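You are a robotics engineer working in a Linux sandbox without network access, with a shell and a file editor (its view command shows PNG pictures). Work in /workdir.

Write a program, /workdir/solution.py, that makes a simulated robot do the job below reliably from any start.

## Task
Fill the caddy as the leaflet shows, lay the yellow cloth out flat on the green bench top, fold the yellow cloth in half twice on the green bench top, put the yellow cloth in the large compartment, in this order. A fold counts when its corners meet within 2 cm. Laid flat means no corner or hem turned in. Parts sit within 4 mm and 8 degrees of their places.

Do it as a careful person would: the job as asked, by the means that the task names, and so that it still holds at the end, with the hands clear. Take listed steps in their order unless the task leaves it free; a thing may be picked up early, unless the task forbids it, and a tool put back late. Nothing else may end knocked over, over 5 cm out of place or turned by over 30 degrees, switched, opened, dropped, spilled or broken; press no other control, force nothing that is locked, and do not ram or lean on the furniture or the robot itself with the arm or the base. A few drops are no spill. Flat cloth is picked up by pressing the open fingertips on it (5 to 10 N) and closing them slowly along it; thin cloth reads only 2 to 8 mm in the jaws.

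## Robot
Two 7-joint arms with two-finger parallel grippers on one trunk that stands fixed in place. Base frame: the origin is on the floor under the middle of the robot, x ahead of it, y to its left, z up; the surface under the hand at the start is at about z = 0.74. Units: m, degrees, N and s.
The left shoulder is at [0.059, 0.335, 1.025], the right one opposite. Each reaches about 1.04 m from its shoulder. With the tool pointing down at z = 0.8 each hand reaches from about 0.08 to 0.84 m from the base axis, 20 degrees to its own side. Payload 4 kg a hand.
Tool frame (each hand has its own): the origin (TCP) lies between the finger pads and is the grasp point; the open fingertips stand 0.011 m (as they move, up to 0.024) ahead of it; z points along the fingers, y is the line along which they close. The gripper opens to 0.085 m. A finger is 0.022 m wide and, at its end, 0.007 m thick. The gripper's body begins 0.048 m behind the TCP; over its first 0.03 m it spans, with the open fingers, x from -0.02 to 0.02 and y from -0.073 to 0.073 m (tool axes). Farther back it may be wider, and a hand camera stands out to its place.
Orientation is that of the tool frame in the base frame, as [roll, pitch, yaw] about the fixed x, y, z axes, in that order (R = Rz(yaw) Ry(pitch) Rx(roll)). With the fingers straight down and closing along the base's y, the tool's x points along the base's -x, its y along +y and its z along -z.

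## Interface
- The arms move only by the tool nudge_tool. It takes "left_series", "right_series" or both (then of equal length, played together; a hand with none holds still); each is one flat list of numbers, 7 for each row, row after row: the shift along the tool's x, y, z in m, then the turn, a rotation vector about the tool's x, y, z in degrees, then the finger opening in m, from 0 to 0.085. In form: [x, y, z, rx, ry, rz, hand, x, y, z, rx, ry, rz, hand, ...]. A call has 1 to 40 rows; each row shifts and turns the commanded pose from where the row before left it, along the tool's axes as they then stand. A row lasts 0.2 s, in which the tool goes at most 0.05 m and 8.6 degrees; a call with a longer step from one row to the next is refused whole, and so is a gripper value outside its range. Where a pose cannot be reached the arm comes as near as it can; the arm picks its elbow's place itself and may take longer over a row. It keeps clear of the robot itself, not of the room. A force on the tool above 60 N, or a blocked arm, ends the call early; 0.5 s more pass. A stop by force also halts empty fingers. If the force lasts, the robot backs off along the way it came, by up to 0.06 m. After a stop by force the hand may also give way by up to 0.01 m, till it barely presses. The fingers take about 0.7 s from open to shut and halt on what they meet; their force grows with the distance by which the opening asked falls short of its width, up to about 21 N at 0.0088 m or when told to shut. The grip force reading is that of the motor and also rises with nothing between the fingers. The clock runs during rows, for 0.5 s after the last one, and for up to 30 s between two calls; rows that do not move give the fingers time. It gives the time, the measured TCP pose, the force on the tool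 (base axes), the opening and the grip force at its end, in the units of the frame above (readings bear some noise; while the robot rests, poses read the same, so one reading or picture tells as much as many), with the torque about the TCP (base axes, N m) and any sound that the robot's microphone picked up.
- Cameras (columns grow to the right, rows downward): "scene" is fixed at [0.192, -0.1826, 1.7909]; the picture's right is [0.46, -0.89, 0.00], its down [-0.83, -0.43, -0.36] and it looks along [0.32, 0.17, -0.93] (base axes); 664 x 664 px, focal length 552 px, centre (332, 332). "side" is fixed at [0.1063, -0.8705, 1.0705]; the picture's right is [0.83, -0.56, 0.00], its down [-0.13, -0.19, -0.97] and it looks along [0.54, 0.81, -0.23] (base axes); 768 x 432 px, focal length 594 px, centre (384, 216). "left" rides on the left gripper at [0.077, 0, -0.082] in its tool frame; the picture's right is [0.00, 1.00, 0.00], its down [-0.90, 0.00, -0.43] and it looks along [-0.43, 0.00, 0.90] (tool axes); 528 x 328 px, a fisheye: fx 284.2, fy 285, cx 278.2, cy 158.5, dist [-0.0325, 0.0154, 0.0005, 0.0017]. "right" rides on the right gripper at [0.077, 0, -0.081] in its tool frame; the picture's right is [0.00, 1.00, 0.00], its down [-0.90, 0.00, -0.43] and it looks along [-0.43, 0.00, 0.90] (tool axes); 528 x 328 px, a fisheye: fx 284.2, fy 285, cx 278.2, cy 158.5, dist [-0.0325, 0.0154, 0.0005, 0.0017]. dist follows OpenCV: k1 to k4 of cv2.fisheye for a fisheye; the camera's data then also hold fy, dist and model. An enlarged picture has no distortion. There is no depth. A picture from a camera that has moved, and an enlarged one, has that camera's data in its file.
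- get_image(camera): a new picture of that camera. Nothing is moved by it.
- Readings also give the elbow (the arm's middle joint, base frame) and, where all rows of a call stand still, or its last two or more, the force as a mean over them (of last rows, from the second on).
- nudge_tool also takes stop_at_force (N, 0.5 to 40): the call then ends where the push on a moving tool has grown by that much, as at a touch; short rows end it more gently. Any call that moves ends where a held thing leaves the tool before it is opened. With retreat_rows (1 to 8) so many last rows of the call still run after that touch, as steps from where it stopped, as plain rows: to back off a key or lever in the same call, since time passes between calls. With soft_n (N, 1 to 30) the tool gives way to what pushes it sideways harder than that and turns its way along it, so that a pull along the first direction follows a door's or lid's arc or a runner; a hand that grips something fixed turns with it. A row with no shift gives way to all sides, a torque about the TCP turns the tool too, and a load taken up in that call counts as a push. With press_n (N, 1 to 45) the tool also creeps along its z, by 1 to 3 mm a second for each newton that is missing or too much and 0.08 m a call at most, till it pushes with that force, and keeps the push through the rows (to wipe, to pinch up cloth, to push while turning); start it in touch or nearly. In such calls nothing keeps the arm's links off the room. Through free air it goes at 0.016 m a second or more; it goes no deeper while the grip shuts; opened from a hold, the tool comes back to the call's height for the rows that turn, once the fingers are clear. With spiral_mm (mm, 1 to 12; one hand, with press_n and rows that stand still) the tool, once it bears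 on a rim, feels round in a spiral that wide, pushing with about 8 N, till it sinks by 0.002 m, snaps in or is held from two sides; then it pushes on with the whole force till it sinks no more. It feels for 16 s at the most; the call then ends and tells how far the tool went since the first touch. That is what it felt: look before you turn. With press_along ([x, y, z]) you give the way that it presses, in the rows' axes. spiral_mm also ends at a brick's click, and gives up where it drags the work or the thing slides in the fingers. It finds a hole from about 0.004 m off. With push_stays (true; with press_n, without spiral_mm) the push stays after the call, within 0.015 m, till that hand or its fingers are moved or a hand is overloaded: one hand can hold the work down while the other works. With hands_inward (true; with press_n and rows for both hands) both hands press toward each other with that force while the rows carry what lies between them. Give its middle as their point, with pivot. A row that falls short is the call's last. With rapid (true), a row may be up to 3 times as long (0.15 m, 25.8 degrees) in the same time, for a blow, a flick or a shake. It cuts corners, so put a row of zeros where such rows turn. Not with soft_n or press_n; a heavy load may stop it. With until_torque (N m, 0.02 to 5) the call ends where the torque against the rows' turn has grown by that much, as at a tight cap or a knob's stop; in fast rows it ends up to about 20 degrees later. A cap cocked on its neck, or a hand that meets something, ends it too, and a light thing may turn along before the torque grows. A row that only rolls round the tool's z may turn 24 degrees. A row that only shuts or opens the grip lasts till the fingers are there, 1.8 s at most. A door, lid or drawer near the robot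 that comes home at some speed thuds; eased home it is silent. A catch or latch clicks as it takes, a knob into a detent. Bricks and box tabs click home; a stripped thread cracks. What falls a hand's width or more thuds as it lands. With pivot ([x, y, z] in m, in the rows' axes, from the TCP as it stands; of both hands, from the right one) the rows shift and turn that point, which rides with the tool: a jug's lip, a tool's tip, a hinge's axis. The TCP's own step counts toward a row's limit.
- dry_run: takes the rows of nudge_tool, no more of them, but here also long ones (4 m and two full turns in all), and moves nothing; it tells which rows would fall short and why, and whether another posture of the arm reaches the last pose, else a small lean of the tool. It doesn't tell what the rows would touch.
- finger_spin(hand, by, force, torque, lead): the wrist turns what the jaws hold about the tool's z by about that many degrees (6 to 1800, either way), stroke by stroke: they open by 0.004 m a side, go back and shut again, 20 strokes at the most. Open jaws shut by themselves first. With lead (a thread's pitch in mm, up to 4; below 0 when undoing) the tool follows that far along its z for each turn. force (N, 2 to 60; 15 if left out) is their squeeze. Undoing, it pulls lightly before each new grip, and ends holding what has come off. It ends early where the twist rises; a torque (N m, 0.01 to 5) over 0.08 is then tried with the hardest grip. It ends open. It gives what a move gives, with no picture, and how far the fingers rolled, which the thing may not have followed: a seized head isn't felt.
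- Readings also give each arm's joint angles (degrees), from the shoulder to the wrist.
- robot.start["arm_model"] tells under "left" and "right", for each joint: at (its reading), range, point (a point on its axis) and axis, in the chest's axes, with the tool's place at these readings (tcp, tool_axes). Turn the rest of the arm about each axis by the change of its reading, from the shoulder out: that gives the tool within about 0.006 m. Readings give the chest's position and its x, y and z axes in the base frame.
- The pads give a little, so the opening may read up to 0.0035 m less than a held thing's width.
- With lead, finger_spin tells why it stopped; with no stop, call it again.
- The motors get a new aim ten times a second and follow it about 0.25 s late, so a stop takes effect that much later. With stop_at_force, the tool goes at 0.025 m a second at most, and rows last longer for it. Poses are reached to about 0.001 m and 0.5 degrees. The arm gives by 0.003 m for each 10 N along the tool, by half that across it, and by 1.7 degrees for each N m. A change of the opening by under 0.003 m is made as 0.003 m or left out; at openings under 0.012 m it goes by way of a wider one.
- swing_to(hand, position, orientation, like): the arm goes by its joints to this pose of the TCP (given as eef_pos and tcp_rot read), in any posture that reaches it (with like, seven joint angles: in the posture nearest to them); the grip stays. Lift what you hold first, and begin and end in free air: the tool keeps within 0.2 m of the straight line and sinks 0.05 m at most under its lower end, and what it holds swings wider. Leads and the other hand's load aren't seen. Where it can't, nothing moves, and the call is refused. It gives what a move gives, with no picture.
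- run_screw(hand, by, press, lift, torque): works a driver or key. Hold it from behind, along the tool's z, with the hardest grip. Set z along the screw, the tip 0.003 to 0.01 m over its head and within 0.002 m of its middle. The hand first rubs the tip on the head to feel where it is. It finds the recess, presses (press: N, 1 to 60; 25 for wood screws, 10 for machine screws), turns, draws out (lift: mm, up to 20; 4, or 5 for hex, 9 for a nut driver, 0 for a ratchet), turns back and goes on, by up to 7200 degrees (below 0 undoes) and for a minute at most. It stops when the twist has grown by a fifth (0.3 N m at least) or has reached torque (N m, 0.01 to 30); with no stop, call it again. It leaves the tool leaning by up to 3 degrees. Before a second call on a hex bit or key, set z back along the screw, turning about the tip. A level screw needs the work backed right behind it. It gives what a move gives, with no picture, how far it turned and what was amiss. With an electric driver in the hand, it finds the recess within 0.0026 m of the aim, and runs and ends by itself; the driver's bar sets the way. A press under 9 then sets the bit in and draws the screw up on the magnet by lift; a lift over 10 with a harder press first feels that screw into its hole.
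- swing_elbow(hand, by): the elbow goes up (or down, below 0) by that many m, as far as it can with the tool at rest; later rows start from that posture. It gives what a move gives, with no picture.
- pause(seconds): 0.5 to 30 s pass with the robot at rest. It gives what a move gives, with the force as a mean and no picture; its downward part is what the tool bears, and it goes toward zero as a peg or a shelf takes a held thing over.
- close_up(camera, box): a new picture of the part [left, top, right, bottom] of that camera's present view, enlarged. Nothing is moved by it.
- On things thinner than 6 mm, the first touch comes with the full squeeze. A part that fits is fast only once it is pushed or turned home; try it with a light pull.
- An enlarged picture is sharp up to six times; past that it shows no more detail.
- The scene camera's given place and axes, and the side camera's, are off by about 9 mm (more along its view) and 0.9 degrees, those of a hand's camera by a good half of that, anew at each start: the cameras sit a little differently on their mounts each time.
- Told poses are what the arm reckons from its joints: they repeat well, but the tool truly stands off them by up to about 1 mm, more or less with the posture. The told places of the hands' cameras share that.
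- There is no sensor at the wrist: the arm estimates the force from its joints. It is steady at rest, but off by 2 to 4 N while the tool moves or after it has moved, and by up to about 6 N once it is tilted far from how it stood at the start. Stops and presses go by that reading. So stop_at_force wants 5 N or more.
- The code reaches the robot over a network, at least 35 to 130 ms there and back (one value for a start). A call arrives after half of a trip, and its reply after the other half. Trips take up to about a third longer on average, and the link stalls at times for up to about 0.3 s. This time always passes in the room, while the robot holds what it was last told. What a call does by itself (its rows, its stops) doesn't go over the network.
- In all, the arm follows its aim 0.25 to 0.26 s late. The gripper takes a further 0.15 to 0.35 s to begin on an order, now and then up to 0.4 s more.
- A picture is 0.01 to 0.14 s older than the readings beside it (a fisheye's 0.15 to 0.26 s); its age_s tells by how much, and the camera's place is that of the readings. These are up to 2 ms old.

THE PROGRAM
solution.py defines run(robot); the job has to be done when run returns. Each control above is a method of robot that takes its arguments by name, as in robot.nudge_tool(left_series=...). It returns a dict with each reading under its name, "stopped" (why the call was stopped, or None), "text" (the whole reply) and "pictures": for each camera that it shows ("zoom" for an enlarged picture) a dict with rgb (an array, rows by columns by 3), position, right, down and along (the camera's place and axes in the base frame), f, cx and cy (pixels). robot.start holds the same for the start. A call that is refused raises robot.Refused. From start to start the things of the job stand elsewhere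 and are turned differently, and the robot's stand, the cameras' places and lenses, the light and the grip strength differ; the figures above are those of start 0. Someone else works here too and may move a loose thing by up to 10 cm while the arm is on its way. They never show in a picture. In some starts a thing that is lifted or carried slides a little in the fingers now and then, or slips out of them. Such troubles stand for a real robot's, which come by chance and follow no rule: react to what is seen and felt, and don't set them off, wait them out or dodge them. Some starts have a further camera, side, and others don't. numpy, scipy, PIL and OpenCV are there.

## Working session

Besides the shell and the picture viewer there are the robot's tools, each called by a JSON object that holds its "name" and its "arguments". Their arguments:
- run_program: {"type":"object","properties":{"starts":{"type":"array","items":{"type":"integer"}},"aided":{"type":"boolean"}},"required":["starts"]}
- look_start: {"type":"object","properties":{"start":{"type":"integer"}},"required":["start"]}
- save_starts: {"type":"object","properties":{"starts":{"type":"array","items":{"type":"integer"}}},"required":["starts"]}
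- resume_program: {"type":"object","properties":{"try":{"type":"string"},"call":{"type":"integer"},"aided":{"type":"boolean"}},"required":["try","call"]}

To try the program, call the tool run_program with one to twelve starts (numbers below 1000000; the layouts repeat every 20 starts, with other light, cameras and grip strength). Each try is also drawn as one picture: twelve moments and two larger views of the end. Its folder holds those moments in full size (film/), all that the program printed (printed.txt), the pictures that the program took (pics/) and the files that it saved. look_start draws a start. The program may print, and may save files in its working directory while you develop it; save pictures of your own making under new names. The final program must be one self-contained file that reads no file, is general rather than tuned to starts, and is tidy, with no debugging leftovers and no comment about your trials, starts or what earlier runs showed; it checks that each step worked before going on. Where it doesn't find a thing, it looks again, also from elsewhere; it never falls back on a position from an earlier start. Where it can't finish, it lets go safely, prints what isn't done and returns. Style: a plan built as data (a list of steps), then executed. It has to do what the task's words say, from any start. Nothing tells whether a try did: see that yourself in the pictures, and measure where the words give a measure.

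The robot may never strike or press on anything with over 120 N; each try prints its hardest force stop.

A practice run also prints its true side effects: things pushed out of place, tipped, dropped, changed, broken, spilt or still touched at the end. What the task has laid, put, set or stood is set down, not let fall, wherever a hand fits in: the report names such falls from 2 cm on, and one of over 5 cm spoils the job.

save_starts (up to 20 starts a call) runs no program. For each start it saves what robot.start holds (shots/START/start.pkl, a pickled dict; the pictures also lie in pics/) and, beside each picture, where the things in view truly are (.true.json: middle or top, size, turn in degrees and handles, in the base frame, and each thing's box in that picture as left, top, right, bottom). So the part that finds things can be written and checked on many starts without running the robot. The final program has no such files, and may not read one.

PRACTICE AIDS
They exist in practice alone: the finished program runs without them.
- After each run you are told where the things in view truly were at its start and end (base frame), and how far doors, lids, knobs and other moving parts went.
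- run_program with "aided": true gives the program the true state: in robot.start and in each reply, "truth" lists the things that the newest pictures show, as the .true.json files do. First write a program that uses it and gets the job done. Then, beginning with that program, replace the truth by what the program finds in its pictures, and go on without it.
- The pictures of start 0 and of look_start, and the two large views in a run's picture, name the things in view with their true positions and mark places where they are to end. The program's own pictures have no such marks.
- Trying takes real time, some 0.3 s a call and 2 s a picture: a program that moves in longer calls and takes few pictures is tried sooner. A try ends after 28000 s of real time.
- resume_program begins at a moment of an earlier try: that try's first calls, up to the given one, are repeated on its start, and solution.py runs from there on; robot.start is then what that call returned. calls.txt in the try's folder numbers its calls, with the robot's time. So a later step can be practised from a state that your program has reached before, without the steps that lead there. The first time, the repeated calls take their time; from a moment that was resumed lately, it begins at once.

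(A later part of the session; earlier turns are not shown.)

```bash
cd /workdir; cat runs/146_start154/log.txt; grep -v "^\[.*\]   *\(make_out\|dry\)" runs/145_start156/log.txt | cut -c1-220 | head -120
```

```text
[638] SEE 0 cover 1.00 size [297. 296.] lacks [6, 3, 1, 1]  | open 0.97 top 0.761 d 286 277 278 284 398 398
[638] before [[6, -1, 12], [6, -3, 15], [11, 2, 21], [10, 2, 18]] d [286, 277, 278, 284] top 21
[652] 0 {'D': 0.042, 'ops': (0, 0.052, 0.044)} [[7, -3, 9], [6, -3, 15], [10, 3, 21], [11, 1, 18]] d [284, 277, 279, 283] top 21
[680] 1 {'D': 0.042, 'ops': (0, 0.056, 0.038, 0.056)} [[5, -28, 9], [-9, -4, 60], [14, 25, 21], [32, -1, 18]] d [284, 272, 279, 286] top 60
[699] 2 {'D': 0.042, 'ops': (0, 0.056, 0.038, 0.056)} [[-347, -181, -732], [11, 630, -739], [953, 421, -724], [598, -623, -739]] d [77, 253, 127, 221] top -699
[718] 3 {'D': 0.042, 'ops': (0, 0.052, 0.044)} [[-347, -181, -732], [11, 630, -739], [953, 421, -724], [598, -623, -739]] d [77, 253, 127, 221] top -699
[789] Traceback (most recent call last):
  File "solution.py", line 2817, in run
    try: f(robot)
         ~^^^^^^^
  File "solution.py", line 2861, in run
    F.see()
    ~~~~~^^
  File "solution.py", line 2202, in see
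    raise Trouble("the cloth is not in sight")
<run_path>.Trouble: the cloth is not in sight

[0] STEP look over the bench 0
[23] STEP put the divider in its place 18
[35] caddy ([0.4, 0.2], 0.59)
[40] examine divider 0.97 ([-0.1, 0.0], 0.5) ([-7.3, -0.2], 0.0)
[44] pre divider 0.99 [ 0.1 -0.5] ([-0.2, 0.5], 0.5)
[52] picked divider right 0 0.008 0.86 [-0.7  1. ] ([-0.1, -0.6], 0.3)
[61] hover None in hand [0.5, 0.9, 21.3, 20] 12 0.0
[62] hover None in hand [1.0, 0.5, 21.7, 20] 12 0.0
[65] hover None in hand [0.4, 0.1, 21.6, 20] 12 0.0
[78] set divider 11.8 [-0.88 -1.32  4.32] 0.008
[88]   relax right [-93.  32. -74.  93.  32.  80.  85.]
[96] caddy None
[125] caddy ([0.2, 0.3], 0.3)
[130] examine divider 0.96 ([-0.5, -0.3], -0.4) ([-2.6, -0.2], -1.0)
[134] pre divider 0.97 [-0.4 -0.1] ([-0.1, -0.2], -0.2)
[143] picked divider right 0 0.008 0.83 [-0.1  0.4] ([-0.5, 0.4], -0.1)
[154] hover ([1.1, -0.2], 0.32) in hand [0.2, 0.2, 0.2, 12] 12 0.0
[164] foot 23.2 left 0.0 [-0.23 -1.99  2.41] [0.5, 0.3, 0.1, 0]
[171] SEATED divider rise 0.4 [-0.3 -0.5] 0 0 caddy ([-0.3, -3.0], 0.32)
[171] STEP put the cream brush in its place 86
[184] caddy ([-0.1, 0.1], 0.38)
[188] examine cream brush 0.99 ([0.4, -0.0], 0.2) ([-0.6, 0.3], -3.0)
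[191] pre cream brush 0.98 [-0.6  0.1] ([0.2, -0.0], 0.2)
[199] picked cream brush right 0 0.0308 0.93 [-0.8 -0.3] ([-0.2, 0.1], 0.4)
[208] hover ([-0.7, 0.2], 0.34) in hand [-0.8, -0.6, 0.0, 6] -6 -0.0
[218] foot 7.9 left -0.0 [-1.49 -0.91  5.36] [0.3, 0.0, -0.0, 0]
[226] SEATED cream brush rise 0.2 [ 0.1 -1.7] 0 0 caddy ([-0.8, -0.8], 0.34)
[226] STEP put the black brush in its place 112
[229] caddy ([-0.4, 0.6], 0.38)
[234] examine black brush 0.99 ([0.9, 0.2], -0.4) ([-2.8, 0.0], 1.0)
[237] pre black brush 0.96 [-0.9 -0.1] ([0.1, -0.1], -0.4)
[246] picked black brush right 0 0.0308 0.9 [-0.8 -0.3] ([-0.2, -0.5], 0.5)
[255] hover None in hand [0.0, -0.6, 2.7, 6] 6 0.0
[257] hover None in hand [0.4, -0.4, 3.2, 6] 6 0.0
[260] hover None in hand [0.1, -0.7, 3.4, 6] 6 0.0
[275] set black brush 8.4 [-1.39 -3.17  4.9 ] 0.0308
[282] caddy ([-0.4, 0.5], 0.38)
[287] examine black brush 0.92 ([-0.0, 0.1], -0.4) ([-4.4, 0.3], 1.0)
[290] pre black brush 0.97 [-0.6 -0.1] ([0.6, -0.0], -0.4)
[298] picked black brush right 0 0.0308 0.94 [-0.4 -0.2] ([0.3, 0.3], -0.5)
[308] hover None in hand [0.2, -0.7, -0.0, 6] 6 0.0
[310] hover None in hand [-0.0, -0.3, 0.0, 6] 6 0.0
[312] hover None in hand [0.5, -0.3, 0.0, 6] 6 0.0
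[326] set black brush -0.1 [-2.32 -3.16  4.77] 0.0308
[334] caddy ([-0.4, 0.3], 0.39)
[339] examine black brush 0.95 ([-0.3, 0.5], 0.4) ([-3.6, 0.4], 2.0)
[342] pre black brush 0.95 [-0.4 -0.3] ([0.8, -0.1], 0.4)
[350] picked black brush right 0 0.0308 0.92 [-0.8 -0.4] ([0.5, -0.1], 0.4)
[360] hover None in hand [-0.4, -0.5, 4.8, 6] 6 0.0
[361] hover None in hand [-0.3, -0.4, 4.8, 6] 6 0.0
[364] hover None in hand [-0.6, -0.3, 4.4, 6] 6 0.0
[378] set black brush 4.3 [-0.69  1.07  4.8 ] 0.0308
[386] caddy ([-0.5, 0.5], 0.4)
[391] examine black brush 0.95 ([-0.0, 0.2], -0.4) ([-4.6, 0.1], 1.0)
[394] pre black brush 0.96 [-0.3 -0.3] ([0.3, 0.1], -0.4)
[402] picked black brush right 0 0.0308 0.92 [-0.8 -0.1] ([0.4, -0.5], 0.4)
[411] hover None in hand [-0.4, -0.1, 0.8, 6] 6 0.0
[413] hover None in hand [-0.1, -0.3, 0.7, 6] 6 0.0
[416] hover None in hand [0.3, 0.1, 1.1, 6] 6 0.0
[430] set black brush 0.7 [-1.09 -0.95  4.65] 0.0308
[437] caddy ([-0.7, 0.6], 0.37)
[442] examine black brush 0.96 ([-0.2, 0.4], -0.1) ([-5.0, -0.1], 1.0)
[445] pre black brush 0.95 [-0.3 -0. ] ([0.5, -0.3], -0.1)
[453] picked black brush right 0 0.0313 0.92 [-0.  -0.1] ([0.5, -0.0], 0.1)
[463] hover None in hand [0.2, -0.5, 0.0, 6] 6 0.0
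[464] hover None in hand [-0.5, -0.4, -0.9, 6] 6 0.0
[467] hover None in hand [0.3, 0.0, -0.6, 6] 6 0.0
[481] set black brush -0.5 [-0.96 -1.58  5.18] 0.0308
[489] caddy ([-0.5, 0.4], 0.37)
[494] examine black brush 0.96 ([0.5, 0.5], -0.2) ([-3.7, 0.7], 1.0)
[497] pre black brush 0.95 [-0.6 -0.2] ([0.1, -0.3], -0.2)
[504] picked black brush right 0 0.0308 0.9 [-1.  -0.2] ([-0.1, -0.0], -0.2)
[508]   ! 258 nudge_tool stopped in row 12 (right hand): the held thing left the tool; the commanded pose is now the measured one {}
[508] LOST 0.0
[508]  right pos [ 0.412  -0.0282  0.8431] h -139.6 err [0. 0. 0.] F [-0.3 -0.1  0.7] w 0.0 q [ 33.  35. -11. 100.   9.  46.  -8.]
[508] {'name': 'black shoe brush', 'centre': [0.4, 0.013, 0.759], 'size': [0.12, 0.035, 0.038], 'yaw': 43.0, 'tilt': 0, 'foot_top_z': [0.74, 0.778]}
[510] MISHAP black brush it slipped out of the fingers
[513] REC inspect 0 0.94 0.87 ([-0.1, -0.3], -0.1) 0
[515] REC inspect 0 0.96 0.86 ([0.5, 0.3], -0.1) 0
[517] examine black brush 0.98 ([-0.1, 0.2], -0.2) ([-3.1, 0.0], -3.0)
[520] pre black brush 0.96 [-0.3  0.1] ([0.5, -0.3], -0.2)
[528] picked black brush right 0 0.0308 0.92 [-0.8 -0.3] ([-0.3, -0.3], -0.4)
[537] hover None in hand [0.4, -0.2, -0.8, 6] 6 0.0
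[539] hover None in hand [0.0, -0.3, -0.9, 6] 6 0.0
[542] hover None in hand [0.3, -0.1, -0.9, 6] 6 0.0
[555] set black brush -0.7 [-0.55  0.36  5.28] 0.0308
[562] caddy ([-0.3, 0.5], 0.37)
[567] examine black brush 0.96 ([0.2, 0.3], -0.3) ([-2.3, 0.0], -3.0)
[570] pre black brush 0.96 [-0.4 -0. ] ([0.3, -0.3], -0.3)
[578] picked black brush right 0 0.0308 0.93 [-0.6 -0.3] ([0.1, 0.1], -0.2)
[587] hover None in hand [0.1, -0.7, -0.2, 6] 6 0.0
[588] hover None in hand [-0.3, -0.3, -0.4, 6] 6 0.0
[591] hover None in hand [0.3, -0.6, -0.2, 6] 6 0.0
[604] set black brush -0.1 [-2.29 -1.28  4.55] 0.0308
[611] caddy ([-0.5, 0.4], 0.37)
[616] examine black brush 0.93 ([-0.2, 0.7], -0.1) ([-2.6, 0.1], -3.0)
[619] pre black brush 0.96 [-0.6 -0.1] ([0.8, -0.6], -0.2)
[627] picked black brush right 0 0.0308 0.92 [ 0.1 -0.2] ([0.6, -0.2], -0.2)
[635] hover None in hand [0.3, -0.6, -0.7, 6] 6 0.0
[637] hover None in hand [-0.1, -0.4, -0.6, 6] 6 0.0
[640] hover None in hand [0.3, -0.5, 0.1, 6] 6 0.0
[653] set black brush -0.3 [-1.17 -2.12  4.51] 0.0308
[660] caddy ([-0.4, 0.5], 0.39)
[665] examine black brush 0.98 ([0.1, 0.2], -0.2) ([-3.7, -0.3], -3.0)
[668] pre black brush 0.96 [-0.5 -0.2] ([0.4, 0.0], -0.2)
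[676] picked black brush right 0 0.0308 0.93 [-0.1 -0.4] ([0.1, 0.0], -0.0)
[684] hover None in hand [0.1, 0.1, -0.1, 6] 6 0.0
[686] hover None in hand [0.8, -0.5, -0.2, 6] 6 0.0
[688] hover None in hand [-0.0, 0.1, 0.2, 6] 6 0.0
[702] set black brush 3.8 [ 0.1  -0.17  4.69] 0.0308
[710] caddy ([-0.4, 0.5], 0.35)
[714] examine black brush 1.0 ([1.0, 0.2], -0.2) ([-2.6, -0.7], -3.0)
[717] pre black brush 0.95 [-0.8  0. ] ([-0.3, -0.2], -0.2)
[725] picked black brush right 0 0.0308 0.93 [-0.7 -0.1] ([0.2, -0.3], 0.0)
[734] hover None in hand [-0.0, -0.6, 4.7, 6] 6 0.0
[736] hover None in hand [0.0, -0.1, 4.9, 6] 6 0.0
[738] hover None in hand [-0.2, -0.2, 4.4, 6] 6 0.0
[752] set black brush 4.0 [ 0.84 -1.21  4.35] 0.0308
[759] caddy ([-0.8, 0.6], 0.36)
[764] examine black brush 0.97 ([0.6, -0.3], 0.1) ([-2.8, -1.1], -3.0)
```

```bash
cd /workdir/dev; ls; wc -l src/*; cat build.sh; cat dbg.py
```

```text
build.sh
c43.py
c45.py
cache
cam.py
common.py
common2.py
corners.py
counter
dbg.py
e1.py
e10.py
e11.py
e12.py
e13.py
e14.py
e15.py
e16.py
e17.py
e18.py
e19.py
e2.py
e20.py
e21.py
e22.py
e23.py
e24.py
e25.py
e26.py
e27.py
e28.py
e3.py
e30.py
e31.py
e32.py
e33.py
e34.py
e35.py
e36.py
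e37.py
e38.py
e39.py
e4.py
e40.py
e41.py
e42.py
e43.py
e44.py
e45.py
e5.py
e6.py
e7.py
e8.py
e9.py
empty.py
fake.py
fb.py
fc.py
feat.py
flips.py
folds.py
gal.py
gal2.py
hist.py
kin.py
last.sh
lastn.sh
learn.py
lib.py
mont.py
old
pick.py
regen.py
sheets.py
src
src_bak_0010
src_bak_0120
src_bak_2030
src_bak_2100
src_bak_2315
stats.py
stats2.py
stows.py
strip.py
sub.py
summ.py
t10.py
t11.py
t12.py
t13.py
t14.py
t2.py
t3.py
t4.py
t5.py
t6.py
t7.py
t8.py
t9.py
t_change.py
t_end.py
t_flip.py
t_lie.py
t_lie2.py
t_pairs.py
t_plan.py
t_rough.py
t_survey.py
t_trust.py
util.py
x0.py
   468 src/10_motion.py
    81 src/20_camera.py
   211 src/30_sight.py
   318 src/40_things.py
   131 src/50_workplace.py
   109 src/55_handling.py
   163 src/58_retrieving.py
   219 src/60_filling.py
   129 src/70_sheet.py
   287 src/75_holds.py
   508 src/80_cloth.py
    73 src/90_plan.py
  2697 total
#!/bin/bash
# usage: build.sh [experiment.py]  -> /workdir/solution.py
cd /workdir/dev
first=1; : > lib.py
for f in src/*.py; do [ $first = 1 ] || printf '\n\n' >> lib.py; first=0; cat $f >> lib.py; done
if [ -n "$1" ]; then cat lib.py dbg.py $@ > ../solution.py; else cp lib.py ../solution.py; fi
python3 -c "import ast;ast.parse(open('/workdir/solution.py').read())"


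# ---- development helpers
import pickle, time
np.set_printoptions(precision=4, suppress=True, linewidth=220)
SHOTS = []
LOG = open('log.txt', 'w')
def log(*a):
    print('[%.0f]' % LAST.get('clock', 0), *a, file=LOG, flush=True)
LAST = {}
CAP = 1500
class Spy:
    def __init__(s, robot):
        s.robot = robot; s.start = robot.start; s.Refused = robot.Refused; s.n = 0; s.verbose = False
        LAST.update(robot.start)
    def __getattr__(s, name):
        def f(**kw):
            r = getattr(s.robot, name)(**kw); s.n += 1
            LAST.update(r)
            if LAST['clock']>CAP: raise RuntimeError('time cap')
            if name in ('get_image', 'close_up'):
                SHOTS.append(dict(n=s.n, cam=kw['camera'], pic=list(r['pictures'].values())[0], truth=r.get('truth'),
                                  read={k: v for k, v in LAST.items() if k not in ('pictures', 'text', 'truth', 'arm_model')}))
            if r.get('stopped') or any('sound' in k or 'heard' in k for k in r):
                if s.verbose or 'changed by as much' not in str(r.get('stopped')):
                    log('  !', s.n, name, str(r.get('stopped'))[:150], {k: v for k, v in r.items() if 'sound' in k or 'heard' in k})
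            return r
        return f
def truth(name):
    for t in LAST.get('truth') or []:
        if name in t['name']: return t
def show(arm, tag=''):
    log(tag, arm.side, 'pos', arm.pose.pos, 'h %.1f' % arm.pose.heading, 'err', ((arm.pose.pos - arm.aim.pos) * 1000).round(1), 'F', arm.force, 'w', arm.width, 'q', np.degrees(arm.joints).round())
def save_shots():
    pickle.dump(SHOTS, open('shots.pkl', 'wb'))
NAMES={'divider':'divider','cream brush':'cream shoe brush','black brush':'black shoe brush','dauber':'round dauber','red tin':'red wax tin'}
def tr(p): return truth(NAMES[p.name])
def off(p,s):
    t=tr(p)
    return t and ((s.local(t['centre'])*1000).round(1).tolist(),0 if p.round else round(float(wrap(s.yaw-t['yaw'],180)),1))
def offc(s):
    t=truth('wooden caddy')
    return t and ((s.local(t['centre'])*1000).round(1).tolist(),round(float(wrap(s.yaw-t['yaw'])),2))
def inhand(g):
    t=tr(g.part)
    return t and (((np.array(t['centre'])-g.arm.pose.pos)@g.arm.pose.axes-g.solid(np.array([0,0,g.part.size[2]/2])))*1000).round(1).tolist()+[t.get('tilt')]
def cloth(robot,tag,cam='scene'):
    if cam: robot.get_image(camera=cam)
    t=truth('cloth')
    if t is None: log(tag,'not seen'); return None
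    c=np.array(t['own_corners']); d=[int(round(1000*length(c[i]-c[j]))) for i,j in ((0,1),(1,2),(2,3),(3,0),(0,2),(1,3))]
    log(tag,t['own_corners'],'open',t['lies_open'],'top',t['top_z'],'d',d)
    return c
def overhead(rig,arm,c,d=0.36,box=MIDDLE_BOX):
    for h in (20,60,100,0,140):
      for pitch in (0,10,20):
        p=viewing_pose(at_height(c,0.74),d,arm.sign*h,pitch)
        if arm.posture(p) is not None:
            rig.travel(arm,p,0.86,still=3,opening=0.085); rig.robot.close_up(camera=arm.side,box=list(box)); return
def variant():
    try:
        n=int(open('/workdir/dev/counter').read())
        try: open('/workdir/dev/counter','w').write(str(n+1))
        except Exception as e: log('no write',e)
        return n
    except Exception as e: log('no read',e); return 0
MOVES=[]; SHEETS=[]; CHANGES=[]
def note(f,s):
    t=truth('cloth'); c=np.array(t['own_corners']) if t else np.zeros((4,3))
    log('SEE',len(SHEETS),'cover %.2f size %s lacks %s'%(s.cover,(s.size*1000).round(),[int(1000*l.depth) for l in s.lacks((CLOTH_SIDE,CLOTH_SIDE))[:4]]),'UNSEEN'*(len(s.unseen)>0),'| open',t and t['lies_open'],'top',t and t['top_z'],'d',*[int(round(1000*length(c[i]-c[j]))) for i,j in ((0,1),(1,2),(2,3),(3,0),(0,2),(1,3))])
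    SHEETS.append(dict(n=len(SHOTS),call=f.rig.robot.n,line=s.line,corner=s.chart.corner,cell=s.chart.cell,tint=np.float16(s.chart.tint),seen=s.chart.seen,truth=t,corners=[(k.tip,k.inward,k.trust) for k in s.corners]))
def save_shots():
    pickle.dump(SHOTS, open('shots.pkl', 'wb')); pickle.dump((SHEETS,MOVES),open('sheets.pkl','wb')); pickle.dump(CHANGES,open('changes.pkl','wb'))
def prep(robot,key):
    """Workplace for a resumed run, cached under key"""
    import os
    f='/workdir/dev/cache/place_%s.pkl'%key; place=Workplace(robot)
    if os.path.exists(f):
        eyes,state=pickle.load(open(f,'rb'))
        for arm,eye in place.eyes.items(): eye.mount,eye.green=eyes[arm.side]
        def patch(d):
            p=Patch.__new__(Patch); p.chart=Chart.__new__(Chart); p.chart.__dict__.update(d[0]); p.gaps=d[1]; return p
        b=place.bench=Bench.__new__(Bench); b.size,b.reach=state['size'],state['reach']; b.top=Spot(*state['top']); b.caddy=Spot(*state['caddy'])
        b.leaflet,b.cloth=patch(state['leaflet']),patch(state['cloth']); b.spots={}; b.seated=list(PARTS)
        for arm in place.arms: arm.room=b.hand_room
    else:
        place.get_ready(); b=place.bench; b.spots={}
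        pickle.dump(({a.side:(e.mount,e.green) for a,e in place.eyes.items()},dict(size=b.size,reach=b.reach,top=(b.top.xy,b.top.yaw),caddy=(b.caddy.xy,b.caddy.yaw),leaflet=(b.leaflet.chart.__dict__,b.leaflet.gaps),cloth=(b.cloth.chart.__dict__,b.cloth.gaps))),open(f,'wb'))
    return place
def zs(robot,tag,cam='scene'):
    if cam: robot.get_image(camera=cam)
    t=truth('cloth'); c=np.array(t['own_corners'])
    log(tag,'z',[int(round((v[2]-BENCH)*1000)) for v in c],'d',*[int(round(1000*length(c[i]-c[j]))) for i,j in ((0,1),(1,2),(2,3),(3,0),(0,2),(1,3))],'open',t['lies_open'],'top',t['top_z'],'call',robot.n)
    return c
def exp(f):
    def run(robot):
        robot=Spy(robot)
        try: f(robot)
        except Exception:
            import traceback; log(traceback.format_exc())
        finally: save_shots()
    return run
def watch(place,arm,target,heading,dist=0.3,pitches=(62,55,48,40)):
    for pitch in pitches:
        for turn in (0,10,-10,20,-20,35,-35,50,-50):
            p=viewing_pose(np.array(target),dist,heading+turn,pitch)
            if arm.posture(p) is not None and p.pos[2]>BENCH+0.04 and any(map(arm.can_run,arm.routes(p,CRUISE))):
                place.reach(arm,p,opening=0.085,still=2); log('watch',pitch,turn); return
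    log('no watch')
def peek(place,arm,p,r=0.1):
    v=View({**CAMERA_AXES,'position':CAMERA_PLACE,'rgb':np.zeros((328,528,3)),'f':284,'cx':278,'cy':158,'model':'fisheye','dist':[-0.0325,0.0154,0.0005,0.0017]})
    q=(np.array(p)-arm.pose.pos)@arm.pose.axes; u=v.project(q); k=r*284/length(q-CAMERA_PLACE)
    place.rig.robot.close_up(camera=arm.side,box=[float(x) for x in np.clip((u[0]-k,u[1]-k*0.7,u[0]+k,u[1]+k*0.7),0,(528,328,528,328))])
```

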